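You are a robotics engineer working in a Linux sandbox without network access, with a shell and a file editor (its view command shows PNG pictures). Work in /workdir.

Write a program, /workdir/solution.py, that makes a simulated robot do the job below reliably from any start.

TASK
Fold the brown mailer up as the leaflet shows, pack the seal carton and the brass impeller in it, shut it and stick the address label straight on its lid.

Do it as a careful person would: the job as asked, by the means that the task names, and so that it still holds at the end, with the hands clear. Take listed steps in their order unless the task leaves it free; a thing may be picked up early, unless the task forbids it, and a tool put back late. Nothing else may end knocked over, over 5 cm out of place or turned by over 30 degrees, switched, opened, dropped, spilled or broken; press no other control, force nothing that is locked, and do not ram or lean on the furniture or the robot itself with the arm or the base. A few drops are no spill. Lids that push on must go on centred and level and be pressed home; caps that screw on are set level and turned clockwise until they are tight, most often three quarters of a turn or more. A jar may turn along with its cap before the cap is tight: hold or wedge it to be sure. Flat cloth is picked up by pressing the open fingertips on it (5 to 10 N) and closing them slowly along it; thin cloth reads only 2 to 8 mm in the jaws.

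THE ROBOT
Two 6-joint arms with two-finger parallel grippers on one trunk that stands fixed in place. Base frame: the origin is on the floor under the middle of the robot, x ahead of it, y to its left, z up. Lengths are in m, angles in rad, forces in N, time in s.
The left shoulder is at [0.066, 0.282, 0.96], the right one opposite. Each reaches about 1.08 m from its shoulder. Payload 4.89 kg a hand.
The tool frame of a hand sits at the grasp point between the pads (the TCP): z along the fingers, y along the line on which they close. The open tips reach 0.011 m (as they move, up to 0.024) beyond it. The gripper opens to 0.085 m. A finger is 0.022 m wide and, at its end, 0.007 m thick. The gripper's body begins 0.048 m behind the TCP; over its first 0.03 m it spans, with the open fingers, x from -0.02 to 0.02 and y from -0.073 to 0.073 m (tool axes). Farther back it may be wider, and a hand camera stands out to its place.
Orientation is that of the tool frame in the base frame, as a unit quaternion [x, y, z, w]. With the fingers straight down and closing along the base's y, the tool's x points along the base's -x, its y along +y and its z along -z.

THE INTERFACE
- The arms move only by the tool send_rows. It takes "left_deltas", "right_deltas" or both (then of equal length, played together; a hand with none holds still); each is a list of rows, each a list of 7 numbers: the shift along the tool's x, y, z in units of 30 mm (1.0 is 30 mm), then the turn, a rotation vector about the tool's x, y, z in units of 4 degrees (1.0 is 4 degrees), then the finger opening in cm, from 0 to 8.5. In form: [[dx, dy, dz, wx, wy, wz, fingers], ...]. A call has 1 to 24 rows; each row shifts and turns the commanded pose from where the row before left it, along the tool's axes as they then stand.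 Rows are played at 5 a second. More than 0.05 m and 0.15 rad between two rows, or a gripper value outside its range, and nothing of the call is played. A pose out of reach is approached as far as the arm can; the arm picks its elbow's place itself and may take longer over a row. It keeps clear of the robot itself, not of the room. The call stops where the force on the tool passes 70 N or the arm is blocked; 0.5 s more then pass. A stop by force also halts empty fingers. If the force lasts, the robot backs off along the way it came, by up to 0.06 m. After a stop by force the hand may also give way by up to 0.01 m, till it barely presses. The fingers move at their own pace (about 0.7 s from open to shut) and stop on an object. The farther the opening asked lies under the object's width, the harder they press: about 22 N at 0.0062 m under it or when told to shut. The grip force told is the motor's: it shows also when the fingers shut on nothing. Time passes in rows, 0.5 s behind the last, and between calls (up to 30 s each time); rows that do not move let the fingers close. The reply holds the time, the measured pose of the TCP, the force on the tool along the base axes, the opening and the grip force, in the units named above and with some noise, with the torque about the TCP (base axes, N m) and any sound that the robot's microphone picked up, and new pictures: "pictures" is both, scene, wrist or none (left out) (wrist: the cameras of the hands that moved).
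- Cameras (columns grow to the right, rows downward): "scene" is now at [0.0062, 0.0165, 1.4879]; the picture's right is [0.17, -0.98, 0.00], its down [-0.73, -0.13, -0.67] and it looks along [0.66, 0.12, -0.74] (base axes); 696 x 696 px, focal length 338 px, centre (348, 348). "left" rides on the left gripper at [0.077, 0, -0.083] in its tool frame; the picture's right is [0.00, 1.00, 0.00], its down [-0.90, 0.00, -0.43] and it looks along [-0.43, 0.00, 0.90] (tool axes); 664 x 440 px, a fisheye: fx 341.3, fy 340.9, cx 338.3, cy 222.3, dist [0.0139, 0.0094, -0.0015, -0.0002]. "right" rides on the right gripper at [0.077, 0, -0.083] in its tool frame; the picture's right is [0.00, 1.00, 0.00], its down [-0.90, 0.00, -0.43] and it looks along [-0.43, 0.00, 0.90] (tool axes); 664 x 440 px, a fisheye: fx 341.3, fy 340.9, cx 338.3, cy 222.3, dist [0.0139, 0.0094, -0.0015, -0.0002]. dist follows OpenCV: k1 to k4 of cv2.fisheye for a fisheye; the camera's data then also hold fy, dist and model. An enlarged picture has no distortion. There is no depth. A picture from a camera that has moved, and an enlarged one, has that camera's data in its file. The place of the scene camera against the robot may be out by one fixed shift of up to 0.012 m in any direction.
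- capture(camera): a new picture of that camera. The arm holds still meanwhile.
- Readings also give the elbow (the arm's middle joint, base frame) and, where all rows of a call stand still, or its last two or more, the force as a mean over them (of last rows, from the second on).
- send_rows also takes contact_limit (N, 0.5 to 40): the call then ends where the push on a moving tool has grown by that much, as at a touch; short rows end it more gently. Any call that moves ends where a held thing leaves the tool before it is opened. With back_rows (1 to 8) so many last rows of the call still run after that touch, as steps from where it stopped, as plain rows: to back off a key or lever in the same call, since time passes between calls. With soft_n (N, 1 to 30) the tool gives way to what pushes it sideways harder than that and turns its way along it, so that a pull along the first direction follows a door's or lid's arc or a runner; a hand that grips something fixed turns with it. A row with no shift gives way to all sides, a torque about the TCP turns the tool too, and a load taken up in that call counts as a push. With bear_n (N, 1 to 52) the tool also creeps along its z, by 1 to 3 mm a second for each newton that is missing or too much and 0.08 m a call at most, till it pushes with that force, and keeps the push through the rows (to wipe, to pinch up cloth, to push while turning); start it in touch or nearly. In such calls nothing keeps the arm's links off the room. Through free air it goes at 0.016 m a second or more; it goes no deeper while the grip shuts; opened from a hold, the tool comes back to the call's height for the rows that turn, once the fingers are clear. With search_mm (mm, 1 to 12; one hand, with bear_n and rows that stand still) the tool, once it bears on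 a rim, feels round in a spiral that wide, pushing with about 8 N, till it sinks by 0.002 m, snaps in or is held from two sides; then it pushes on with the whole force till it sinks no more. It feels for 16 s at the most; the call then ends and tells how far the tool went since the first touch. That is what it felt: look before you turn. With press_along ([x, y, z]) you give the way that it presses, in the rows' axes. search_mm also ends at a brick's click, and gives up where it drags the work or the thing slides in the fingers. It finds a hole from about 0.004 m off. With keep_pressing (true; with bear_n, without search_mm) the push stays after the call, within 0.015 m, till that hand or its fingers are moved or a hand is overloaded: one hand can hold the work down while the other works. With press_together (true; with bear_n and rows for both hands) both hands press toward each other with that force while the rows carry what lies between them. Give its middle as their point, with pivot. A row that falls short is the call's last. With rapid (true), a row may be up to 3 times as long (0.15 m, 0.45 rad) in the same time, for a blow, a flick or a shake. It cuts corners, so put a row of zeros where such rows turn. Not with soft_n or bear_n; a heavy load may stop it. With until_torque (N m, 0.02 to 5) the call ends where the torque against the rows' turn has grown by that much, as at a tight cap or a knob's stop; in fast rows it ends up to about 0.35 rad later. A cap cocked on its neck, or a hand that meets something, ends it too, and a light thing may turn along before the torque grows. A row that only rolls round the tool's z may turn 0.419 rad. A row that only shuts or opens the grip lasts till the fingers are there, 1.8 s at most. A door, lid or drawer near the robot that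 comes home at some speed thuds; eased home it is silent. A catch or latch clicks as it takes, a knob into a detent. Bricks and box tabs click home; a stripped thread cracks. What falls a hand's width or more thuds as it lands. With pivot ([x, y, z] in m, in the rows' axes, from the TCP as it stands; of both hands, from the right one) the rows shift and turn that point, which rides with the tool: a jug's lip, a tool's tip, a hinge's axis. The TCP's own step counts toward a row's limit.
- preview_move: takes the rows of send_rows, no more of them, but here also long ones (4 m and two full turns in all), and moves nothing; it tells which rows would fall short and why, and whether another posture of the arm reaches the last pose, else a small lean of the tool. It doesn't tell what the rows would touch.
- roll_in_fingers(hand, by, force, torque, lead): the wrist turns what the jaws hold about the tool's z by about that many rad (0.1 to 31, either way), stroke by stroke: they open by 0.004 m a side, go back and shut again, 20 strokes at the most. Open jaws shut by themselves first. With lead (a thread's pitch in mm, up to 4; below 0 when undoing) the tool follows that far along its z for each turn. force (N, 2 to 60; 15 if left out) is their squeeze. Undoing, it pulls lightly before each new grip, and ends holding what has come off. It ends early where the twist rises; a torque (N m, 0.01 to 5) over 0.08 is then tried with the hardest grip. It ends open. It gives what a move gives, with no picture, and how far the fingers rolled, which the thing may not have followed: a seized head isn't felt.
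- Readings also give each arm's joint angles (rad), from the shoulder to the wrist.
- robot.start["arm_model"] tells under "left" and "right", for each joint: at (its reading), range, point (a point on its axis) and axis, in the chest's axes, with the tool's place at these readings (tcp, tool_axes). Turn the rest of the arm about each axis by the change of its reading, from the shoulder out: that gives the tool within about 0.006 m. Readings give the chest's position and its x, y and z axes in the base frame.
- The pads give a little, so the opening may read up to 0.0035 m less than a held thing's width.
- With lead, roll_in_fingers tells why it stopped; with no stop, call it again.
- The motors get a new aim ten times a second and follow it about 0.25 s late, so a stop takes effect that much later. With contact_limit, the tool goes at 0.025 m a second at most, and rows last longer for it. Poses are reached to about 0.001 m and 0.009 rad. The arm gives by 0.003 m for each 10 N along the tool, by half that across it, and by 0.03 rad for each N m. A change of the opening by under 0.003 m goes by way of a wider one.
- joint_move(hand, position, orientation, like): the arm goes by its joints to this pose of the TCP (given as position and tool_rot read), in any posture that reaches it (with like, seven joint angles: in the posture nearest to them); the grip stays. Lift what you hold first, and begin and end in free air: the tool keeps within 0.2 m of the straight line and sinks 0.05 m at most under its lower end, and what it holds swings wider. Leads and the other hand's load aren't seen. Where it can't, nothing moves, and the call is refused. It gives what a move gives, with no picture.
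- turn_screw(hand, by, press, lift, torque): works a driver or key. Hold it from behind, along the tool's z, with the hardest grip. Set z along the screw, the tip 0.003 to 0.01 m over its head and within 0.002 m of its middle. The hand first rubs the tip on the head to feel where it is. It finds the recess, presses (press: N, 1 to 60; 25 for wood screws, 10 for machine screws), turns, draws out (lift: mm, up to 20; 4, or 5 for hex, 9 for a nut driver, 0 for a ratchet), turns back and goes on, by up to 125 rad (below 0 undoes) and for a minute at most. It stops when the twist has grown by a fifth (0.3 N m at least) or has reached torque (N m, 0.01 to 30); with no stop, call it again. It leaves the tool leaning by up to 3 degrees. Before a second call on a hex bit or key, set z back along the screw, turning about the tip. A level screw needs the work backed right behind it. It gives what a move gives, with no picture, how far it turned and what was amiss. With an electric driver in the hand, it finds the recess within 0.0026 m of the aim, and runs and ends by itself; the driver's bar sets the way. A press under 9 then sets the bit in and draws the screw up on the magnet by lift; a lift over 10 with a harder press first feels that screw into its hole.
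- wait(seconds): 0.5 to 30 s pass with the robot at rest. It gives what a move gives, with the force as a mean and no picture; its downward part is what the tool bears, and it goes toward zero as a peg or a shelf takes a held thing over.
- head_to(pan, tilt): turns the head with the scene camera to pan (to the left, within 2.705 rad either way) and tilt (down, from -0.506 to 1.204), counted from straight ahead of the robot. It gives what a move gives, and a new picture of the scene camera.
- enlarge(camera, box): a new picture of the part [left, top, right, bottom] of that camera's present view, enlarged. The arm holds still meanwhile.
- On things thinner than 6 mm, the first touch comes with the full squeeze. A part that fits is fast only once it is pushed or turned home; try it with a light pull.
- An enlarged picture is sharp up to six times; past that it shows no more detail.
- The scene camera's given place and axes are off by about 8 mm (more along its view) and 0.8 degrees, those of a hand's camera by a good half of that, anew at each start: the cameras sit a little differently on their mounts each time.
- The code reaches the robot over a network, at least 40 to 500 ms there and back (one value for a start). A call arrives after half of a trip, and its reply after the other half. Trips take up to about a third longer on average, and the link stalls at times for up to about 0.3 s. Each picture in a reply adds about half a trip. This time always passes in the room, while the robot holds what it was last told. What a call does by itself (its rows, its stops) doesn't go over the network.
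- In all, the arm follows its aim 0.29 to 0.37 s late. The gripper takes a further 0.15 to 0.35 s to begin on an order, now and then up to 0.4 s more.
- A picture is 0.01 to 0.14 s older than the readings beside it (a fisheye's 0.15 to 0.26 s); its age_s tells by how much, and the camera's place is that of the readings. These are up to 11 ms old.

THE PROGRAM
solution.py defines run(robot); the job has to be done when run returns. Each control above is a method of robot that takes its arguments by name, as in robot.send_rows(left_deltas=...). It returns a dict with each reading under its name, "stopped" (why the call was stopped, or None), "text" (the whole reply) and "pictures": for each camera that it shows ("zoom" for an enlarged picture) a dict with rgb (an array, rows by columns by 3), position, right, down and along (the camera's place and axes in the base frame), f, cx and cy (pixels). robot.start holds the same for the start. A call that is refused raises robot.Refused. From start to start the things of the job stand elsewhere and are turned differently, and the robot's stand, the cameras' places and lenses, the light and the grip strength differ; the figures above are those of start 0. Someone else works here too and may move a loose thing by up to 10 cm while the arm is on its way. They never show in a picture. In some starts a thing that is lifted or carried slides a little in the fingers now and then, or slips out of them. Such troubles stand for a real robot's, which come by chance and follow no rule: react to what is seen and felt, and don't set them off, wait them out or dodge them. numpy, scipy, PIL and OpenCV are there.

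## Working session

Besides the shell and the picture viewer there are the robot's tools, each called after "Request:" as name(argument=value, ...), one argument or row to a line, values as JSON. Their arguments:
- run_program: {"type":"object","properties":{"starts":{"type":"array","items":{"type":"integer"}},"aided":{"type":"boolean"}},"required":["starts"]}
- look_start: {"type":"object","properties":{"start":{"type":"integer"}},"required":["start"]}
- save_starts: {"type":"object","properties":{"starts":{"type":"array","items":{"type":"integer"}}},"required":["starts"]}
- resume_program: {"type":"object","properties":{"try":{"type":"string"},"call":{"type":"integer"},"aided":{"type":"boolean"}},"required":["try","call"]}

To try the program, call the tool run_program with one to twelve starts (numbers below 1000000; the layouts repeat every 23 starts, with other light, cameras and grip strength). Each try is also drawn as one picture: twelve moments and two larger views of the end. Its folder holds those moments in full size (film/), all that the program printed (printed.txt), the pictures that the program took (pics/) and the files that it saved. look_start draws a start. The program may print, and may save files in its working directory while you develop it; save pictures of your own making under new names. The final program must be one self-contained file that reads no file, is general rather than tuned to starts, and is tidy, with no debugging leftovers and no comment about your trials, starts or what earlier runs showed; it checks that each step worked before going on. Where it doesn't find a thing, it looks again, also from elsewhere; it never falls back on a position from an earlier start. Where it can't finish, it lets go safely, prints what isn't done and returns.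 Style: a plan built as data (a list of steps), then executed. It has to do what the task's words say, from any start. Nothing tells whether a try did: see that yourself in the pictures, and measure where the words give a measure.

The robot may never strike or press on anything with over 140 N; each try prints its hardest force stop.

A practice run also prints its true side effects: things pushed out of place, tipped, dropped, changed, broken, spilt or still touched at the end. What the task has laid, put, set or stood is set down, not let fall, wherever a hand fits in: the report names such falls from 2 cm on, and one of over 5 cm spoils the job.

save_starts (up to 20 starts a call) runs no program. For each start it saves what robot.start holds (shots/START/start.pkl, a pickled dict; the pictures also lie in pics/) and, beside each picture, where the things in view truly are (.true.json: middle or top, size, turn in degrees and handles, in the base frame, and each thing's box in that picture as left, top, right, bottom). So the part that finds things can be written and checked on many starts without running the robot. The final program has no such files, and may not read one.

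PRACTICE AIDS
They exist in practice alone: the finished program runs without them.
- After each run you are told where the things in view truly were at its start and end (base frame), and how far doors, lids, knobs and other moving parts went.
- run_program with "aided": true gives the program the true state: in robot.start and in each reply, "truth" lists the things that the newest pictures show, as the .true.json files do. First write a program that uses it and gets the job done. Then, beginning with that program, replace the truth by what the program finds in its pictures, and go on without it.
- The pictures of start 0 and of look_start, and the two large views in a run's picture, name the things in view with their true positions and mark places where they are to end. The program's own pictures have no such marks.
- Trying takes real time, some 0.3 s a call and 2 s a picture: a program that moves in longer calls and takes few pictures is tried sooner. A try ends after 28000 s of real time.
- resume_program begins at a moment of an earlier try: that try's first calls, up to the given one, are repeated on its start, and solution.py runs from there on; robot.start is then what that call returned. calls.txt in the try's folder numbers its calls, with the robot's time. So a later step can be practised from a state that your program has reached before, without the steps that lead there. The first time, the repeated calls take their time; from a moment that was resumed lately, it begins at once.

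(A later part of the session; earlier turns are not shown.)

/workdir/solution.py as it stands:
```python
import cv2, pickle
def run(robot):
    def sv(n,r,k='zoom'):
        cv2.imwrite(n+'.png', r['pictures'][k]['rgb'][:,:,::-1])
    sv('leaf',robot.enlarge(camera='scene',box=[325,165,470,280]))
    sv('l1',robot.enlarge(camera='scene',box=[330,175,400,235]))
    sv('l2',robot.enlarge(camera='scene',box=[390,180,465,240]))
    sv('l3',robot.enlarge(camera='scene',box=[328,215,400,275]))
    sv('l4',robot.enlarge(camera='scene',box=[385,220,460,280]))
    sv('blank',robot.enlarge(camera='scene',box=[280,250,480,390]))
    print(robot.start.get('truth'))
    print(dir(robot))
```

View /tmp/a.png

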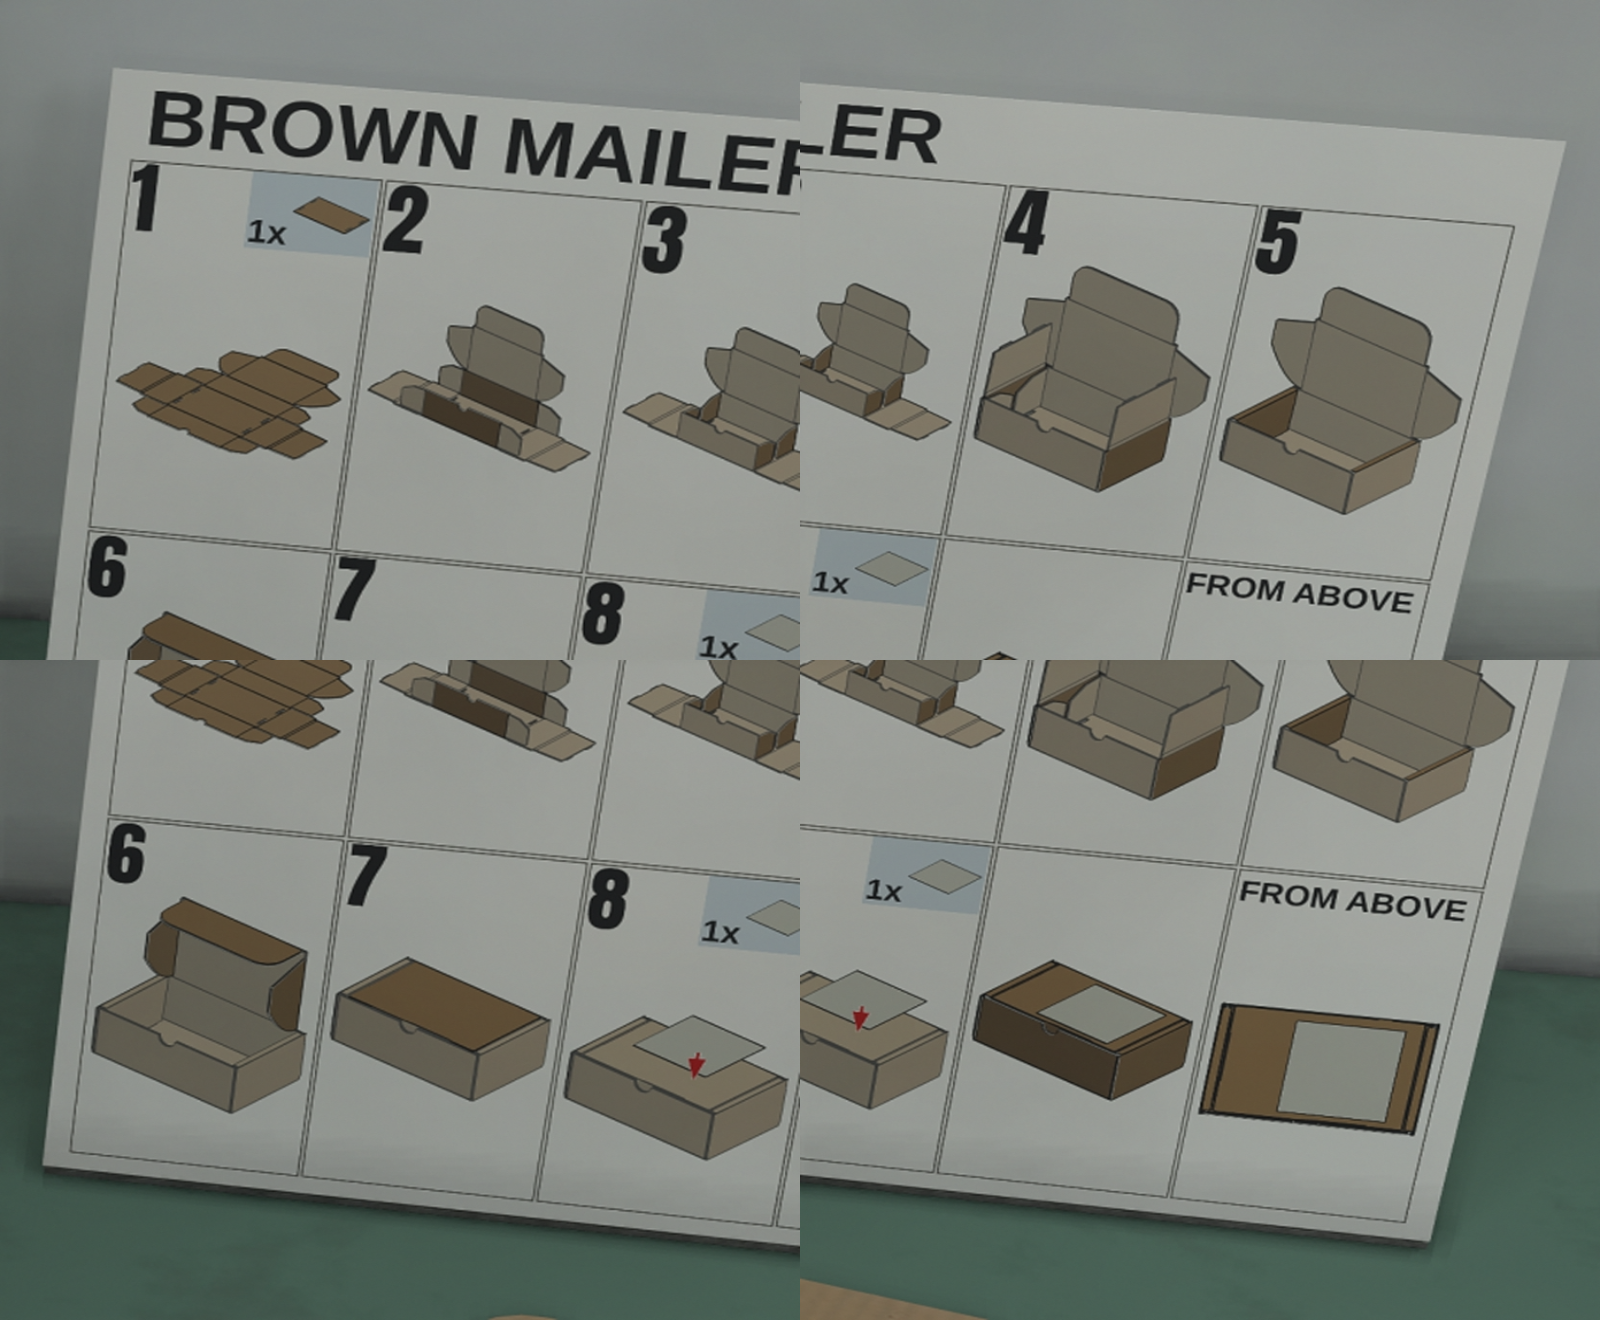

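View /workdir/runs/002_start0/blank.png

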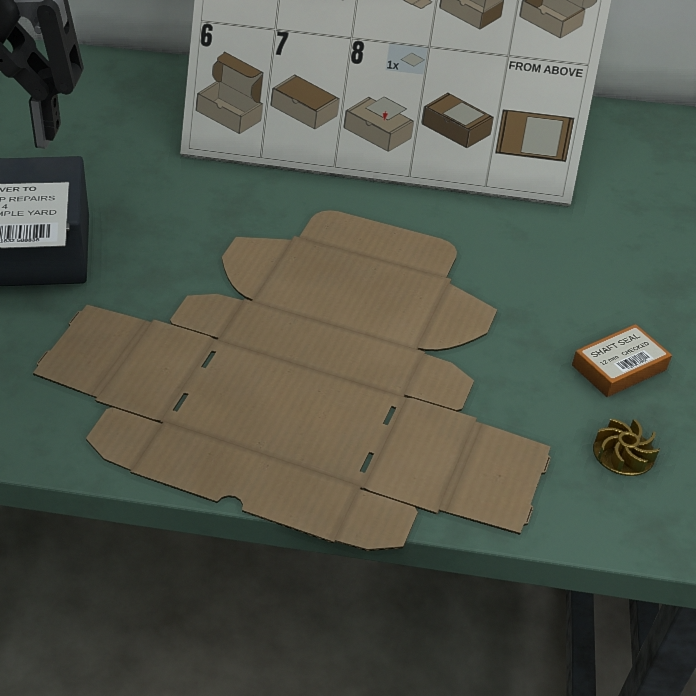

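```bash
cd /workdir; python3 -c "
import pkgutil;print([m.name for m in pkgutil.iter_modules() if 'site-packages' in str(m.module_finder)])"; which gcc g++ ffmpeg; mkdir -p dev; cat > dev/lib0.py <<'E'
import numpy as np, cv2, pickle
from scipy.spatial.transform import Rotation as Rot, Slerp
def pose(r,h): return np.array(r[h+'_position']), Rot.from_quat(r[h+'_tool_rot']).as_matrix()
def down(yaw):
    c,s=np.cos(yaw),np.sin(yaw)
    return np.array([[-c,-s,0],[-s,c,0],[0,0,-1.]])
def rows(p0,R0,p1,R1,g,step=0.04,ang=0.13):
    rv=Rot.from_matrix(R0.T@R1).as_rotvec()
    n=max(1,int(np.ceil(max(np.linalg.norm(p1-p0)/step,np.linalg.norm(rv)/ang))))
    out=[];R=R0
    for i in range(n):
        out.append([*(R.T@(p1-p0)/n/0.03),*(np.degrees(rv/n)/4),g]); R=R@Rot.from_rotvec(rv/n).as_matrix()
    return [[float(x) for x in o] for o in out]
E
cat dev/lib0.py > solution.py; cat >> solution.py <<'E'
def run(robot):
    st={'r':robot.start}; P={}
    def go(h,p,R,g,**k):
        rw=rows(*pose(st['r'],h),np.array(p),R,g)
        for i in range(0,len(rw),24):
            st['r']=robot.send_rows(**{h+'_deltas':rw[i:i+24]},**k)
        print(h,p,st['r'][h+'_position'],st['r']['stopped'],st['r']['time_s'])
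    def cap(n,c,box=None):
        r=robot.enlarge(camera=c,box=box) if box else robot.capture(camera=c)
        P[n]=r['pictures']['zoom' if box else c]; P[n]['tcp']={h:pose(r,h) for h in ['left','right']}
        cv2.imwrite(n+'.png',P[n]['rgb'][:,:,::-1])
    R=down(np.pi)@Rot.from_rotvec([0,0,0]).as_matrix()
    R=down(0)@Rot.from_rotvec([0,np.radians(25),0]).as_matrix()
    go('left',[0.74,0.10,1.02],R,8.5)
    print(st['r']['text'])
    cap('top','left'); cap('topz','left',[130,20,530,420])
    go('left',[0.74,0.10,0.92],R,8.5); cap('top2','left')
    go('left',[0.84,0.08,0.92],R,8.5); cap('top3','left')
    go('left',[0.74,0.22,0.92],R,8.5); cap('top4','left')
    go('left',[0.6,0.3,1.1],down(0),8.5)
    pickle.dump(P,open('P.pkl','wb'))
E
```

```text
['OpenGL', 'PIL', 'absl', 'etils', 'fsspec', 'glfw', 'importlib_resources', 'mujoco', 'numpy', 'scipy', 'typing_extensions', 'zipp']which: no gcc in (/usr/local/sbin:/usr/local/bin:/usr/sbin:/usr/bin:/sbin:/bin)
which: no g++ in (/usr/local/sbin:/usr/local/bin:/usr/sbin:/usr/bin:/sbin:/bin)
which: no ffmpeg in (/usr/local/sbin:/usr/local/bin:/usr/sbin:/usr/bin:/sbin:/bin)
```

Request:
run_program(
  starts=[0],
)

```text
start 0: the program crashed; ended at 3 s after 2 calls; force stops 0; side effects: none; picture: runs/003_start0/film.png
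truly, at the start (base frame, m): brown mailer middle [0.724, 0.101, 0.741], turned -103.0 degrees; seal carton middle [0.834, -0.19, 0.749], turned -50.0 degrees; brown mailer inside top [0.728, 0.1, 0.743], turned -103.0 degrees; brass impeller middle [0.728, -0.191, 0.749], turned 21.0 degrees; address label middle [0.857, 0.378, 0.815], turned -76.0 degrees; brown mailer left front ear middle [0.666, 0.233, 0.741], turned to -0.0 degrees (shut 90.0, open 0.0); brown mailer left inner wall middle [0.769, 0.29, 0.741], turned to 0.0 degrees (shut 90.0, open 0.0); brown mailer left wall top middle [0.761, 0.257, 0.741], turned to 0.0 degrees (shut 90.0, open 0.0); brown mailer left outer wall middle [0.753, 0.223, 0.741], turned to -0.0 degrees (shut 90.0, open 0.0); brown mailer front wall middle [0.639, 0.122, 0.741], turned to 0.0 degrees (shut 90.0, open 0.0); label feeder middle [0.891, 0.387, 0.777], turned -76.0 degrees; brown mailer left back ear middle [0.835, 0.193, 0.741], turned to 0.0 degrees (shut 90.0, open 0.0); brown mailer right inner wall middle [0.679, -0.088, 0.741], turned to 0.0 degrees (shut 90.0, open 0.0); brown mailer right wall top middle [0.687, -0.054, 0.741], turned to 0.0 degrees (shut 90.0, open 0.0); brown mailer right front ear middle [0.613, 0.009, 0.741], turned to -0.0 degrees (shut 90.0, open 0.0); brown mailer right outer wall middle [0.695, -0.02, 0.741], turned to -0.0 degrees (shut 90.0, open 0.0)
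truly, at the end (base frame, m): brown mailer middle [0.724, 0.101, 0.741], turned -103.0 degrees; seal carton middle [0.834, -0.19, 0.749], turned -50.0 degrees; brown mailer inside top [0.728, 0.1, 0.743], turned -103.0 degrees; brass impeller middle [0.728, -0.191, 0.749], turned 21.0 degrees; address label middle [0.857, 0.378, 0.815], turned -76.0 degrees; brown mailer back wall middle [0.81, 0.081, 0.741], turned to -0.0 degrees (shut 90.0, open 0.0); brown mailer front wall middle [0.639, 0.122, 0.741], turned to 0.0 degrees (shut 90.0, open 0.0); brown mailer left outer wall middle [0.753, 0.223, 0.741], turned to -0.0 degrees (shut 90.0, open 0.0); brown mailer right outer wall middle [0.695, -0.02, 0.741], turned to -0.0 degrees (shut 90.0, open 0.0); brown mailer left back ear middle [0.835, 0.193, 0.741], turned to 0.0 degrees (shut 90.0, open 0.0); brown mailer right back ear middle [0.782, -0.031, 0.741], turned to 0.0 degrees (shut 90.0, open 0.0); brown mailer left front ear middle [0.666, 0.233, 0.741], turned to -0.0 degrees (shut 90.0, open 0.0); brown mailer right front ear middle [0.613, 0.009, 0.741], turned to -0.0 degrees (shut 90.0, open 0.0); brown mailer left wall top middle [0.761, 0.257, 0.741], turned to 0.0 degrees (shut 90.0, open 0.0); brown mailer lid middle [0.894, 0.061, 0.741], turned to -0.0 degrees (shut 90.0, open 0.0); brown mailer right wall top middle [0.687, -0.054, 0.741], turned to 0.0 degrees (shut 90.0, open 0.0)
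truly, parts that move: brown mailer left front ear turns from 90 (shut) to 0 (open) degrees: -0 at the start, -0 to -0 on the way, -0 at the end; brown mailer left inner wall turns from 90 (shut) to 0 (open) degrees: 0 at the start, 0 to 0 on the way, 0 at the end; brown mailer left wall top turns from 90 (shut) to 0 (open) degrees: 0 at the start, 0 to 0 on the way, 0 at the end; brown mailer left outer wall turns from 90 (shut) to 0 (open) degrees: -0 at the start, -0 to -0 on the way, -0 at the end; brown mailer front wall turns from 90 (shut) to 0 (open) degrees: 0 at the start, 0 to 0 on the way, 0 at the end; brown mailer left back ear turns from 90 (shut) to 0 (open) degrees: 0 at the start, 0 to 0 on the way, 0 at the end; brown mailer right inner wall turns from 90 (shut) to 0 (open) degrees: 0 at the start, 0 to 0 on the way, 0 at the end; brown mailer right wall top turns from 90 (shut) to 0 (open) degrees: 0 at the start, 0 to 0 on the way, 0 at the end
left [0.74, 0.1, 1.02] [0.7396, 0.1008, 1.023] None 2.9
time_s: 2.9
left_position: [0.7396, 0.1008, 1.023]
left_tool_rot: [0.001, 0.976, 0.001, -0.216]
left_contact_force: [-0.2, -0.9, 0.7]
left_moment: [-0.01, -0.01, 0.02]
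left_finger_gap: 0.085
left_gripper_force: 0.2
left_joint angles: [0.229, 1.042, 0.0, 0.246, 0.86, 1.478, 0.206]
left_elbow: [0.416, 0.3279, 1.1747]
right_position: [0.5182, -0.2137, 1.0568]
right_tool_rot: [0.0, 1.0, 0.0, 0.0]
right_contact_force: [0.0, -0.2, 0.3]
right_moment: [0.02, 0.0, -0.03]
right_finger_gap: 0.0854
right_gripper_force: 0.1
right_joint angles: [0.154, 0.003, 0.0, 1.789, 1.792, 1.571, 0.154]
right_elbow: [0.0613, -0.4132, 1.3854]
left joints allow a turn about the tool's z of: [3.142, -2.793]
chest position: [-0.0001, 0.0, 0.96]
chest axes: [[1.0, 0.0, 0.0], [0.0, 1.0, 0.0], [0.0, 0.0, 1.0]]
head pan, tilt: [0.176, 0.841]
Traceback (most recent call last):
  File "solution.py", line 29, in run
    cap('top','left'); cap('topz','left',[130,20,530,420])
    ~~~^^^^^^^^^^^^^^
  File "solution.py", line 23, in cap
    P[n]=r['pictures']['zoom' if box else c]; P[n]['tcp']={h:pose(r,h) for h in ['left','right']}
                                                             ~~~~^^^^^
  File "solution.py", line 3, in pose
    def pose(r,h): return np.array(r[h+'_position']), Rot.from_quat(r[h+'_tool_rot']).as_matrix()
                                   ~^^^^^^^^^^^^^^^
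KeyError: 'left_position'
```

```bash
cd /workdir; sed -i "s/P\[n\]\['tcp'\]={h:pose(r,h)/P[n]['tcp']={h:pose(st['r'],h)/; s/    print(st\['r'\]\['text'\])//" solution.py; python3 - <<'E'
s=open('/workdir/solution.py').read()
s=s.replace("go('left',[0.74,0.10,1.02],R,8.5)","go('left',[0.70,0.10,1.02],R,8.5)").replace("[0.74,0.10,0.92]","[0.70,0.10,0.90]").replace("[0.84,0.08,0.92]","[0.76,0.08,0.90]").replace("[0.74,0.22,0.92]","[0.74,0.24,0.90]")
s=s.replace("    pickle.dump(P","""    go('right',[0.55,-0.1,1.0],down(0),8.5)
    go('left',[0.55,0.2,1.0],down(np.pi/2),8.5)
    robot.head_to(pan=0.1,tilt=0.7)
    def zoom(n,p,w):
        c=robot.capture(camera='scene')['pictures']['scene']; d=np.array(p)-c['position']
        u=c['cx']+c['f']*(d@c['right'])/(d@c['along']); v=c['cy']+c['f']*(d@c['down'])/(d@c['along'])
        cap(n,'scene',[int(u-w),int(v-w),int(u+w),int(v+w)])
    zoom('g1',[0.55,-0.1,1.07],60); zoom('g2',[0.55,0.2,1.07],60)
    go('right',[0.55,-0.1,1.0],down(0),0); go('right',[0.55,-0.1,1.0],down(0),0)
    zoom('g3',[0.55,-0.1,1.07],60)
    pickle.dump(P""")
open('/workdir/solution.py','w').write(s)
E
```

```text
(no output)
```

Request:
run_program(
  starts=[0],
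)

```text
start 0: the program ran to its end; ended at 19 s after 21 calls; force stops 0; side effects: none; picture: runs/004_start0/film.png
truly, at the start (base frame, m): brown mailer middle [0.724, 0.101, 0.741], turned -103.0 degrees; seal carton middle [0.834, -0.19, 0.749], turned -50.0 degrees; brown mailer inside top [0.728, 0.1, 0.743], turned -103.0 degrees; brass impeller middle [0.728, -0.191, 0.749], turned 21.0 degrees; address label middle [0.857, 0.378, 0.815], turned -76.0 degrees; brown mailer left front ear middle [0.666, 0.233, 0.741], turned to -0.0 degrees (shut 90.0, open 0.0); brown mailer left inner wall middle [0.769, 0.29, 0.741], turned to 0.0 degrees (shut 90.0, open 0.0); brown mailer left wall top middle [0.761, 0.257, 0.741], turned to 0.0 degrees (shut 90.0, open 0.0); brown mailer left outer wall middle [0.753, 0.223, 0.741], turned to -0.0 degrees (shut 90.0, open 0.0); brown mailer front wall middle [0.639, 0.122, 0.741], turned to 0.0 degrees (shut 90.0, open 0.0); label feeder middle [0.891, 0.387, 0.777], turned -76.0 degrees; brown mailer left back ear middle [0.835, 0.193, 0.741], turned to 0.0 degrees (shut 90.0, open 0.0); brown mailer right inner wall middle [0.679, -0.088, 0.741], turned to 0.0 degrees (shut 90.0, open 0.0); brown mailer right wall top middle [0.687, -0.054, 0.741], turned to 0.0 degrees (shut 90.0, open 0.0); brown mailer right front ear middle [0.613, 0.009, 0.741], turned to -0.0 degrees (shut 90.0, open 0.0); brown mailer right outer wall middle [0.695, -0.02, 0.741], turned to -0.0 degrees (shut 90.0, open 0.0)
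truly, at the end (base frame, m): brown mailer middle [0.724, 0.101, 0.741], turned -103.0 degrees; seal carton middle [0.834, -0.19, 0.749], turned -50.0 degrees; brown mailer inside top [0.728, 0.1, 0.743], turned -103.0 degrees; brass impeller middle [0.728, -0.191, 0.749], turned 21.0 degrees; address label middle [0.857, 0.378, 0.815], turned -76.0 degrees; brown mailer front wall middle [0.639, 0.122, 0.741], turned to 0.0 degrees (shut 90.0, open 0.0); brown mailer left front ear middle [0.666, 0.233, 0.741], turned to -0.0 degrees (shut 90.0, open 0.0); brown mailer right front ear middle [0.613, 0.009, 0.741], turned to -0.0 degrees (shut 90.0, open 0.0); brown mailer right inner wall middle [0.679, -0.088, 0.741], turned to 0.0 degrees (shut 90.0, open 0.0); brown mailer right wall top middle [0.687, -0.054, 0.741], turned to 0.0 degrees (shut 90.0, open 0.0); brown mailer right outer wall middle [0.695, -0.02, 0.741], turned to -0.0 degrees (shut 90.0, open 0.0); brown mailer left outer wall middle [0.753, 0.223, 0.741], turned to -0.0 degrees (shut 90.0, open 0.0); brown mailer left wall top middle [0.761, 0.257, 0.741], turned to 0.0 degrees (shut 90.0, open 0.0); brown mailer left inner wall middle [0.769, 0.29, 0.741], turned to 0.0 degrees (shut 90.0, open 0.0); brown mailer right back ear middle [0.782, -0.031, 0.741], turned to 0.0 degrees (shut 90.0, open 0.0); brown mailer left back ear middle [0.835, 0.193, 0.741], turned to 0.0 degrees (shut 90.0, open 0.0)
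truly, parts that move: brown mailer left front ear turns from 90 (shut) to 0 (open) degrees: -0 at the start, -0 to -0 on the way, -0 at the end; brown mailer left inner wall turns from 90 (shut) to 0 (open) degrees: 0 at the start, 0 to 0 on the way, 0 at the end; brown mailer left wall top turns from 90 (shut) to 0 (open) degrees: 0 at the start, 0 to 0 on the way, 0 at the end; brown mailer left outer wall turns from 90 (shut) to 0 (open) degrees: -0 at the start, -0 to -0 on the way, -0 at the end; brown mailer front wall turns from 90 (shut) to 0 (open) degrees: 0 at the start, 0 to 0 on the way, 0 at the end; brown mailer left back ear turns from 90 (shut) to 0 (open) degrees: 0 at the start, 0 to 0 on the way, 0 at the end; brown mailer right inner wall turns from 90 (shut) to 0 (open) degrees: 0 at the start, 0 to 0 on the way, 0 at the end; brown mailer right wall top turns from 90 (shut) to 0 (open) degrees: 0 at the start, 0 to 0 on the way, 0 at the end
left [0.7, 0.1, 1.02] [0.6993, 0.0997, 1.0223] None 2.1
left [0.7, 0.1, 0.9] [0.7014, 0.0993, 0.8985] None 4.0
left [0.76, 0.08, 0.9] [0.759, 0.0806, 0.8992] None 5.4
left [0.74, 0.24, 0.9] [0.7417, 0.2388, 0.8992] None 7.2
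left [0.6, 0.3, 1.1] [0.598, 0.3025, 1.1026] None 9.6
right [0.55, -0.1, 1.0] [0.5495, -0.0998, 0.9986] None 11.2
left [0.55, 0.2, 1.0] [0.5522, 0.1989, 0.9974] None 14.6
right [0.55, -0.1, 1.0] [0.5504, -0.1001, 1.0007] None 18.1
right [0.55, -0.1, 1.0] [0.5496, -0.1001, 1.0007] None 19.0
```

```bash
cd /workdir; cat > dev/vis.py <<'E'
import numpy as np, cv2
def project(c,P):
    d=np.asarray(P,float)-np.array(c['position'])
    x,y,z=d@np.array(c['right']),d@np.array(c['down']),d@np.array(c['along'])
    if c.get('dist') is not None:
        r=np.hypot(x,y)+1e-12; t=np.arctan2(r,z); k=c['dist']; t2=t*t
        td=t*(1+t2*(k[0]+t2*(k[1]+t2*(k[2]+t2*k[3]))))
        return np.stack([c['cx']+c['f']*td*x/r,c['cy']+c['fy']*td*y/r],-1)
    return np.stack([c['cx']+c['f']*x/z,c['cy']+c['f']*y/z],-1)
def rect(c,o,ex,ey,xr,yr,res):
    xs=np.arange(xr[0],xr[1],res); ys=np.arange(yr[1],yr[0],-res)
    P=np.array(o)+xs[None,:,None]*np.array(ex)+ys[:,None,None]*np.array(ey)
    uv=project(c,P).astype(np.float32)-0.5
    return cv2.remap(c['rgb'],uv[...,0],uv[...,1],cv2.INTER_CUBIC)
E
python3 - <<'E'
import sys;sys.path.insert(0,'dev')
from vis import *; import pickle
P=pickle.load(open('runs/004_start0/P.pkl','rb'))
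a=np.radians(-103.1); ex=np.array([np.cos(a),np.sin(a),0]); ey=np.array([-np.sin(a),np.cos(a),0])
im=rect(P['top'],[0.724,0.101,0.743],ex,ey,(-0.25,0.25),(-0.14,0.31),0.0004)[:,:,::-1].copy()
for x in range(-240,250,20):
    u=int((x+250)/0.4); cv2.line(im,(u,0),(u,im.shape[0]),(255,255,0) if x%100==0 else (120,120,120),1); cv2.putText(im,str(x),(u,12),0,0.4,(0,0,255))
for y in range(-140,310,20):
    v=int((310-y)/0.4); cv2.line(im,(0,v),(im.shape[1],v),(255,255,0) if y%100==0 else (120,120,120),1); cv2.putText(im,str(y),(0,v),0,0.4,(0,0,255))
cv2.imwrite('/tmp/a.png',im)
cv2.imwrite('/tmp/b.png',np.hstack([P[n]['rgb'][:,:,::-1] for n in ['g1','g2','g3']]))
E
```

```text
(no output)
```

View /tmp/a.png

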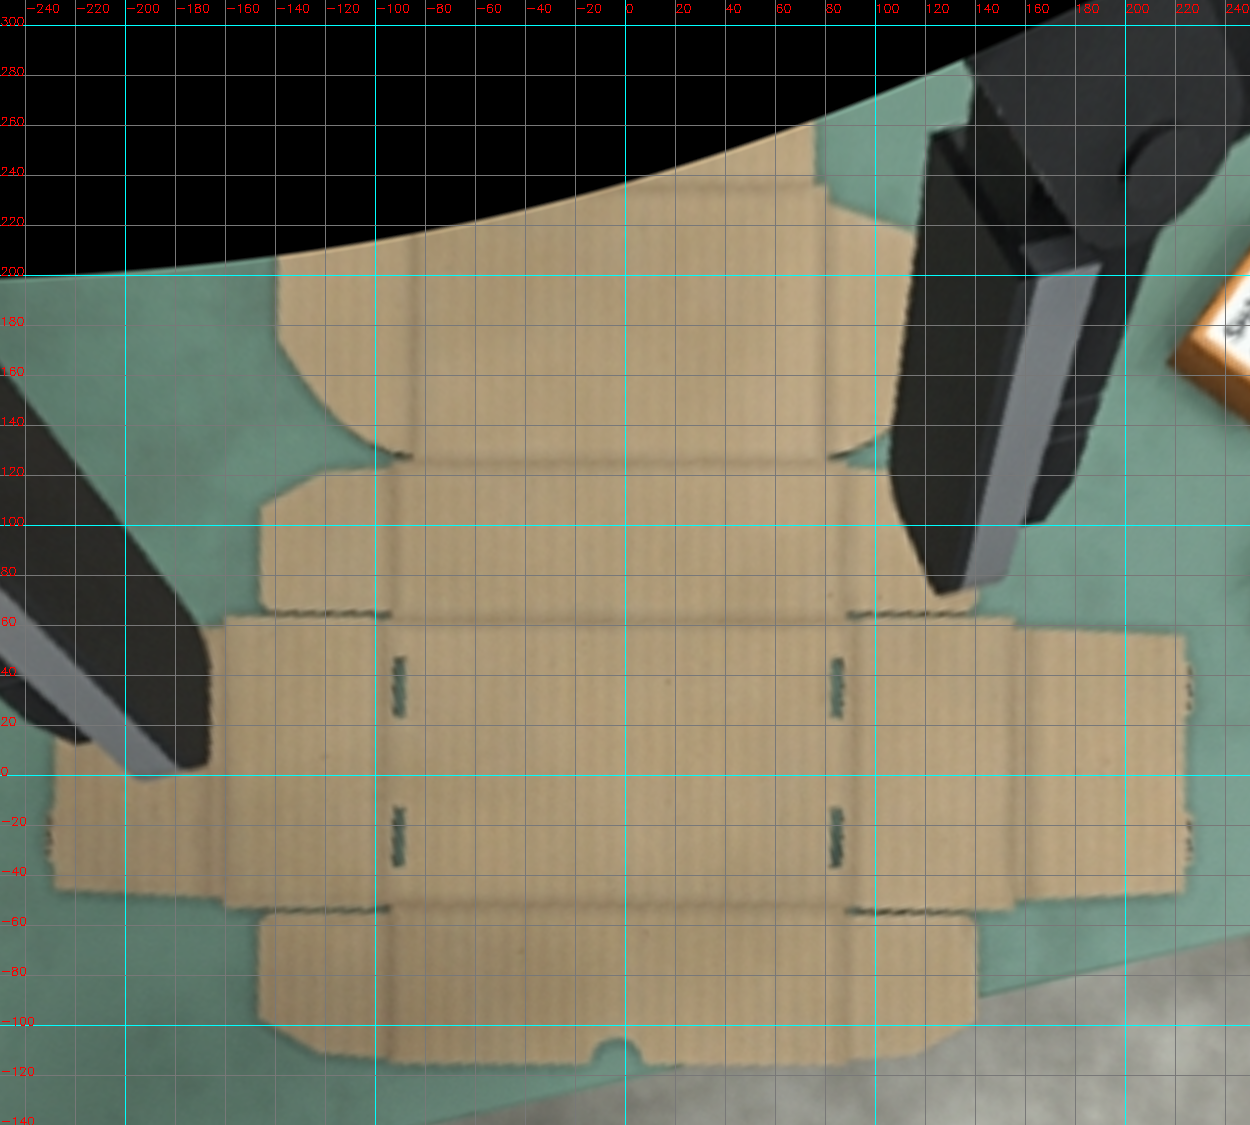

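View /tmp/b.png

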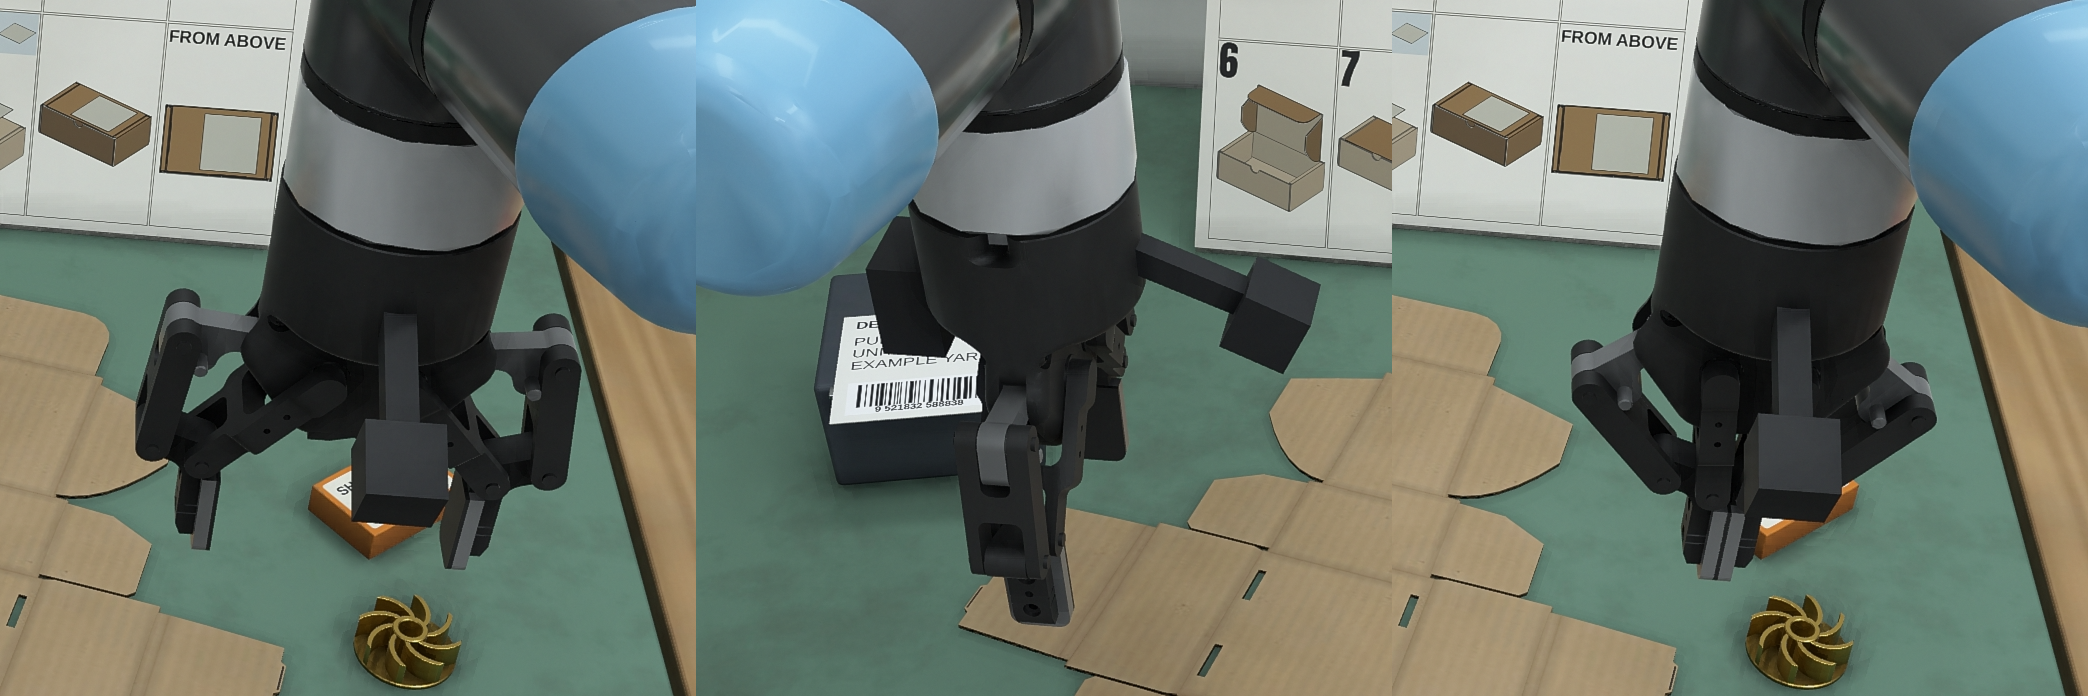

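```bash
cd /workdir; cat > dev/lib1.py <<'E'
import numpy as np, cv2, pickle
from scipy.spatial.transform import Rotation as Rot
np.set_printoptions(precision=4,suppress=True,linewidth=200)
H=('left','right')
def rv(v): return Rot.from_rotvec(v).as_matrix()
def Rz(d): return rv([0,0,np.radians(d)])
def tip_len(g):
    y=0.037-(0.085-g)/2
    return 0.011+np.sqrt(0.0575**2-y*y)-0.044
def tool(cam_az,lean=0,lean_az=0):
    "camera side (+x of tool) toward cam_az; the hand's body leans by lean toward lean_az (deg)"
    R=Rz(cam_az)@np.diag([1.,-1,-1])
    a=np.radians(lean_az)
    return rv(np.radians(lean)*np.array([-np.sin(a),np.cos(a),0]))@R
class Bot:
    def __init__(s,robot):
        s.robot=robot; s.r=robot.start; s.cmd={}; s.g={}; s.n=0; s.pics={}
        for h in H: s.sync(h); s.g[h]=s.r[h+'_finger_gap']
        s.o=np.zeros(3); s.B=np.eye(3)
    def meas(s,h): return np.array(s.r[h+'_position']),Rot.from_quat(s.r[h+'_tool_rot']).as_matrix()
    def sync(s,h): s.cmd[h]=s.meas(h)
    def frame(s,o,yaw): s.o=np.array(o,float); s.B=Rz(yaw)
    def W(s,p,R,g):
        "tip point p in mm, box frame -> TCP pose"
        R=s.B@R
        return s.o+s.B@np.array(p,float)/1000-R[:,2]*tip_len(g/1000),R,g/1000
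    def tip(s,h):
        p,R=s.meas(h); return s.B.T@(p+R[:,2]*tip_len(max(0,s.r[h+'_finger_gap']))-s.o)*1000
    def F(s,h): return s.B.T@np.array(s.r[h+'_contact_force'])
    def move(s,left=None,right=None,step=0.03,ang=0.12,still=0,**k):
        paths={h:[s.W(*w) for w in v] for h,v in (('left',left),('right',right)) if v}
        rows={h:[] for h in paths}; cur={h:(*s.cmd[h],s.g[h]) for h in paths}
        for i in range(max(map(len,paths.values()))):
            tg={h:paths[h][min(i,len(paths[h])-1)] for h in paths}
            n=1
            for h in paths:
                n=max(n,np.linalg.norm(tg[h][0]-cur[h][0])/step,Rot.from_matrix(cur[h][1].T@tg[h][1]).magnitude()/ang)
            n=int(np.ceil(n-1e-6))
            for h in paths:
                p0,R0,g0=cur[h]; p1,R1,g1=tg[h]; w=Rot.from_matrix(R0.T@R1).as_rotvec()/n; R=R0
                for j in range(n):
                    rows[h].append([float(x) for x in [*(R.T@(p1-p0)/n/0.03),*(np.degrees(w)/4),min(8.5,g1*100)]]); R=R@rv(w)
                cur[h]=tg[h]
        for h in paths: rows[h]+=[[0,0,0,0,0,0,rows[h][-1][6]]]*still
        N=len(next(iter(rows.values())))
        for i in range(0,N,24):
            s.r=s.robot.send_rows(**{h+'_deltas':rows[h][i:i+24] for h in rows},**k)
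            if s.r['stopped']: break
        for h in paths:
            s.cmd[h]=cur[h][:2]; s.g[h]=cur[h][2]
            if s.r['stopped'] or 'bear_n' in k: s.sync(h)
        return s.r
    def hold(s,h,n=3,**k):
        s.r=s.robot.send_rows(**{h+'_deltas':[[0,0,0,0,0,0,min(8.5,s.g[h]*100)]]*n},**k); return s.r
    def log(s,t=''):
        f=lambda v:'['+' '.join('%.1f'%x for x in v)+']'
        print(t,'t=%.1f'%s.r['time_s'],*[h[0].upper()+f(s.tip(h))+' F'+f(s.F(h))+' g%.1f'%(s.r[h+'_finger_gap']*1000) for h in H],s.r['stopped'] or '')
    def snap(s,name,p=(0,30,30),w=75):
        c=s.robot.start['pictures'].get('scene') if not hasattr(s,'cam') else s.cam
        if c is None: c=s.cam=s.robot.capture(camera='scene')['pictures']['scene']
        d=s.o+s.B@np.array(p)/1000-c['position']
        u=c['cx']+c['f']*(d@c['right'])/(d@c['along']); v=c['cy']+c['f']*(d@c['down'])/(d@c['along'])
        r=s.robot.enlarge(camera='scene',box=[int(u-w),int(v-w),int(u+w),int(v+w)])
        s.n+=1; im=r['pictures']['zoom']['rgb'][:,:,::-1].copy(); cv2.putText(im,name,(5,25),0,0.8,(0,255,255),2)
        cv2.imwrite('s%02d.png'%s.n,im); s.angles(r,name); return r
    def angles(s,r,name=''):
        T=r.get('truth') or []
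        T=T['things'] if isinstance(T,dict) else T
        out=[]
        for t in T:
            if 'now' in t: out.append(''.join(w[0] for w in t['name'].split()[2:]).upper()+('id' if t['name'].endswith('lid') else '')+'=%.0f'%t['now'])
            elif t['name']=='brown mailer': out.append('@%s yaw %.0f tilt %s'%(np.round(s.B.T@(np.array(t['centre'])-s.o)*1000),t['yaw'],t['tilt']))
        print('   #%d'%s.n,name,' '.join(sorted(out)))
E
cat > dev/mont.py <<'E'
import sys,glob,cv2,numpy as np
d=sorted(glob.glob('/workdir/runs/*'))[-1] if sys.argv[1]=='-' else glob.glob('/workdir/runs/'+sys.argv[1]+'*')[0]
fs=sorted(glob.glob(d+'/s[0-9]*.png'))
if len(sys.argv)>2 and sys.argv[2]!='all': fs=[d+'/s%02d.png'%int(i) for i in sys.argv[2].split(',')]
n=len(fs); cols=min(n,2 if n==4 else 3 if n<=9 else 4); S=int(sys.argv[3]) if len(sys.argv)>3 else min(696,1400//cols)
ims=[cv2.resize(cv2.imread(f),(S,S),interpolation=cv2.INTER_AREA) for f in fs]
while len(ims)%cols: ims.append(np.zeros_like(ims[0]))
cv2.imwrite('/tmp/a.png',np.vstack([np.hstack(ims[i:i+cols]) for i in range(0,len(ims),cols)])); print(d,n)
E
cat dev/lib1.py > solution.py; cat >> solution.py <<'E'
def run(robot):
    b=Bot(robot); b.frame([0.7241,0.1012,0.74],-103.1)
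    RL=tool(180,20,200); RR=tool(0,5,0)
    b.move(left=[((-40,0,200),RL,0),((-40,0,25),RL,0)],right=[((240,0,200),RR,0),((240,0,25),RR,0)],still=2); b.log('above')
    b.hold('left'); b.log('hold')
    b.move(left=[((-40,0,-5),RL,0)],contact_limit=4); b.log('touch'); print(b.r['text'][:300])
    b.hold('left'); b.log('hold'); b.sync('left')
    z=b.tip('left')[2]
    b.move(left=[((-40,0,z-4),RL,0)],still=2); b.log('press')
    b.hold('left'); b.log('hold')
    b.hold('left'); b.log('hold')
    b.move(right=[((240,0,-5),RR,0)],contact_limit=3); b.log('touch')
    b.hold('right'); b.log('hold'); b.sync('right'); z=b.tip('right')[2]
    b.move(right=[((245,0,z+0.8),RR,0)],still=2); b.log('lift')
    b.move(right=[((225,0,z+0.8),RR,0)],contact_limit=4,step=0.002); b.log('edge')
    b.hold('right'); b.log('hold'); b.sync('right'); x=b.tip('right')[0]
    b.snap('edge',(120,0,30))
    b.move(right=[((x-1,0,z+0.8),RR,0)],still=2); b.log('push')
    for a in (3,6,10,15,20,30):
        t=np.radians(a)
        b.move(right=[((x-1-63*(1-np.cos(t)),0,z+0.8+63*np.sin(t)),RR,0)],step=0.003,still=2); b.log('a%d'%a)
        if a in (6,15,30): b.snap('a%d'%a,(120,0,30))
E
```

```text
(no output)
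```

Request:
run_program(
  starts=[0],
  aided=true,
)

```text
start 0: the program ran to its end; ended at 34 s after 23 calls; force stops 0; side effects: ml box is still touched; picture: runs/005_start0/film.png
truly, at the start (base frame, m): brown mailer middle [0.724, 0.101, 0.741], turned -103.0 degrees; seal carton middle [0.834, -0.19, 0.749], turned -50.0 degrees; brown mailer inside top [0.728, 0.1, 0.743], turned -103.0 degrees; brass impeller middle [0.728, -0.191, 0.749], turned 21.0 degrees; address label middle [0.857, 0.378, 0.815], turned -76.0 degrees; brown mailer left front ear middle [0.666, 0.233, 0.741], turned to -0.0 degrees (shut 90.0, open 0.0); brown mailer left inner wall middle [0.769, 0.29, 0.741], turned to 0.0 degrees (shut 90.0, open 0.0); brown mailer left wall top middle [0.761, 0.257, 0.741], turned to 0.0 degrees (shut 90.0, open 0.0); brown mailer left outer wall middle [0.753, 0.223, 0.741], turned to -0.0 degrees (shut 90.0, open 0.0); brown mailer front wall middle [0.639, 0.122, 0.741], turned to 0.0 degrees (shut 90.0, open 0.0); label feeder middle [0.891, 0.387, 0.777], turned -76.0 degrees; brown mailer left back ear middle [0.835, 0.193, 0.741], turned to 0.0 degrees (shut 90.0, open 0.0); brown mailer right inner wall middle [0.679, -0.088, 0.741], turned to 0.0 degrees (shut 90.0, open 0.0); brown mailer right wall top middle [0.687, -0.054, 0.741], turned to 0.0 degrees (shut 90.0, open 0.0); brown mailer right front ear middle [0.613, 0.009, 0.741], turned to -0.0 degrees (shut 90.0, open 0.0); brown mailer right outer wall middle [0.695, -0.02, 0.741], turned to -0.0 degrees (shut 90.0, open 0.0)
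truly, at the end (base frame, m): brown mailer middle [0.728, 0.113, 0.741], turned -104.0 degrees; seal carton middle [0.834, -0.19, 0.749], turned -50.0 degrees; brown mailer inside top [0.732, 0.112, 0.743], turned -104.0 degrees; brass impeller middle [0.728, -0.191, 0.749], turned 21.0 degrees; address label middle [0.857, 0.378, 0.815], turned -76.0 degrees; brown mailer right inner wall middle [0.681, -0.076, 0.743], turned to 0.3 degrees (shut 90.0, open 0.0); brown mailer right wall top middle [0.69, -0.043, 0.742], turned to 0.5 degrees (shut 90.0, open 0.0); brown mailer left outer wall middle [0.758, 0.234, 0.742], turned to 0.0 degrees (shut 90.0, open 0.0); brown mailer front wall middle [0.643, 0.134, 0.742], turned to 0.0 degrees (shut 90.0, open 0.0); brown mailer back wall middle [0.813, 0.092, 0.741], turned to -0.0 degrees (shut 90.0, open 0.0); brown mailer left front ear middle [0.671, 0.245, 0.742], turned to 0.0 degrees (shut 90.0, open 0.0); brown mailer right outer wall middle [0.698, -0.009, 0.742], turned to 0.6 degrees (shut 90.0, open 0.0); brown mailer left back ear middle [0.84, 0.203, 0.742], turned to 0.0 degrees (shut 90.0, open 0.0); brown mailer left wall top middle [0.766, 0.268, 0.742], turned to -0.0 degrees (shut 90.0, open 0.0); brown mailer right back ear middle [0.785, -0.02, 0.742], turned to 0.0 degrees (shut 90.0, open 0.0); brown mailer right front ear middle [0.616, 0.022, 0.742], turned to -0.0 degrees (shut 90.0, open 0.0)
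truly, parts that move: brown mailer left front ear turns from 90 (shut) to 0 (open) degrees: -0 at the start, -0 to -0 on the way, 0 at the end; brown mailer left inner wall turns from 90 (shut) to 0 (open) degrees: 0 at the start, 0 to 0 on the way, -0 at the end; brown mailer left wall top turns from 90 (shut) to 0 (open) degrees: 0 at the start, 0 to 0 on the way, -0 at the end; brown mailer left outer wall turns from 90 (shut) to 0 (open) degrees: -0 at the start, -0 to -0 on the way, 0 at the end; brown mailer front wall turns from 90 (shut) to 0 (open) degrees: 0 at the start, 0 to 0 on the way, 0 at the end; brown mailer left back ear turns from 90 (shut) to 0 (open) degrees: 0 at the start, 0 to 0 on the way, 0 at the end; brown mailer right inner wall turns from 90 (shut) to 0 (open) degrees: 0 at the start, 0 to 0.3 on the way, 0.3 at the end; brown mailer right wall top turns from 90 (shut) to 0 (open) degrees: 0 at the start, 0 to 0.5 on the way, 0.5 at the end
 in row 1 (left hand): the force on the tool changed by as much as was asked; the commanded pose now lies on the row's line, as far along as the tool got
time_s: 8.8
left_position: [0.7336, 0.1486, 0.7693]
left_tool_rot: [0.77, 0.614, -0.089, 0.148]
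left_contact_force: [0.2, -0.4, 2.3]
left_moment: [0.03, 0.0, -0.01]
left_finger_gap: 0.0001
left_gripper_force: 17.6
left_joint angles: [0.084, 0.775, 0.0, 1.573, 2.423, 1.232, -1.7]
left_elbow: [0.3584,
hold t=10.1 L[-40.7 1.4 6.6] F[-0.4 -0.2 1.0] g0.1 R[238.2 0.8 24.8] F[-0.1 0.8 -0.6] g0.1 
press t=11.4 L[-40.5 1.1 6.1] F[-1.7 2.5 8.4] g0.1 R[238.2 0.7 24.8] F[-0.4 -0.5 0.5] g0.1 
hold t=12.7 L[-40.5 1.1 6.1] F[-0.7 2.0 7.0] g0.1 R[238.2 0.7 24.8] F[-0.1 1.2 0.3] g0.1 
hold t=14.0 L[-40.5 1.0 6.1] F[-1.1 3.1 7.8] g0.1 R[238.2 0.7 24.8] F[0.0 -0.1 -0.3] g0.1 
touch t=16.1 L[-40.6 0.8 6.5] F[0.7 -0.3 0.6] g0.1 R[238.6 0.4 0.4] F[0.6 0.9 0.4] g0.1 stopped in row 1 (right hand): the force on the tool changed by as much as was asked; the commanded pose now lies on the row's line, as far along as the tool got
hold t=17.4 L[-40.6 0.8 6.5] F[0.4 -1.4 1.7] g0.1 R[238.5 0.3 0.4] F[0.6 0.8 0.0] g0.1 
lift t=18.7 L[-40.6 0.9 6.5] F[0.3 -0.3 1.5] g0.1 R[244.8 -0.3 0.5] F[-0.0 0.5 -0.4] g0.1 
edge t=21.4 L[-40.8 0.8 6.5] F[-0.7 -0.3 1.6] g0.1 R[224.9 0.2 0.6] F[1.9 0.0 1.0] g0.1 
hold t=22.8 L[-40.7 0.9 6.5] F[-1.4 -0.3 1.1] g0.1 R[224.9 0.2 0.6] F[1.3 -0.4 0.7] g0.1 
   #1 edge @[-10.   1.   1.] yaw -104 tilt 0 BW=-0 FW=0 LBE=0 LFE=0 LOW=0 LWT=-0 RBE=0 RFE=-0 RIW=-0 ROW=0 RWT=0
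push t=24.3 L[-40.8 1.0 6.5] F[-0.7 0.5 1.3] g0.1 R[223.5 0.3 1.6] F[1.2 0.1 0.1] g0.1 
a3 t=25.8 L[-40.8 1.0 6.5] F[-0.4 -0.8 1.0] g0.1 R[223.0 -0.1 5.0] F[1.4 -0.2 -0.4] g0.1 
a6 t=27.3 L[-40.8 1.0 6.5] F[-0.5 0.4 0.3] g0.1 R[222.8 -0.2 7.6] F[-0.0 0.2 1.2] g0.1 
   #2 a6 @[-12.   1.   1.] yaw -104 tilt 0 BW=-0 FW=0 LBE=0 LFE=0 LOW=0 LWT=-0 RBE=0 RFE=-0 RIW=0 ROW=1 RWT=0
a10 t=29.0 L[-40.8 1.0 6.5] F[-0.7 -0.2 1.3] g0.1 R[221.8 0.5 12.6] F[0.4 0.4 -0.3] g0.1 
a15 t=30.6 L[-40.8 1.0 6.5] F[0.7 -0.9 0.9] g0.1 R[220.8 -0.2 17.1] F[0.1 -1.0 0.1] g0.1 
   #3 a15 @[-12.   1.   1.] yaw -104 tilt 0 BW=-0 FW=0 LBE=0 LFE=0 LOW=0 LWT=-0 RBE=0 RFE=-0 RIW=0 ROW=1 RWT=0
a20 t=32.3 L[-40.8 1.0 6.5] F[-0.6 -0.5 1.2] g0.1 R[219.1 1.1 22.1] F[-0.9 -0.1 0.3] g0.1 
a30 t=34.2 L[-40.8 1.0 6.5] F[-0.1 -0.8 0.9] g0.1 R[214.8 0.7 32.6] F[1.2 -0.1 0.6] g0.1 
   #4 a30 @[-12.   1.   1.] yaw -104 tilt 0 BW=-0 FW=0 LBE=0 LFE=0 LOW=0 LWT=-0 RBE=0 RFE=-0 RIW=0 ROW=1 RWT=0
```

```bash
cd /workdir; head -5 runs/005_start0/printed.txt; cat runs/005_start0/calls.txt | cut -c1-200 | head -12; python3 dev/mont.py - 1,3
```

```text
above t=5.6 L[-40.5 1.2 25.4] F[0.9 0.0 0.8] g0.1 R[238.2 0.9 24.6] F[1.2 -0.1 -0.6] g0.1 
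hold t=6.9 L[-40.6 1.2 25.8] F[-0.2 -1.0 0.9] g0.1 R[238.2 0.8 24.8] F[0.5 -1.2 -0.3] g0.1 
touch t=8.8 L[-40.6 1.4 6.5] F[0.3 0.3 2.3] g0.1 R[238.2 0.8 24.7] F[0.4 -0.4 -0.3] g0.1 stopped in row 1 (left hand): the force on the tool changed by as much as was asked; the commanded pose now lies on the row's line, as far along as the tool got
time_s: 8.8
left_position: [0.7336, 0.1486, 0.7693]
1 5.6 s send_rows
2 6.9 s send_rows
3 8.8 s send_rows
4 10.1 s send_rows
5 11.4 s send_rows
6 12.7 s send_rows
7 14.0 s send_rows
8 16.1 s send_rows
9 17.4 s send_rows
10 18.7 s send_rows
11 21.4 s send_rows
12 22.8 s send_rows
/workdir/runs/005_start0 2
```

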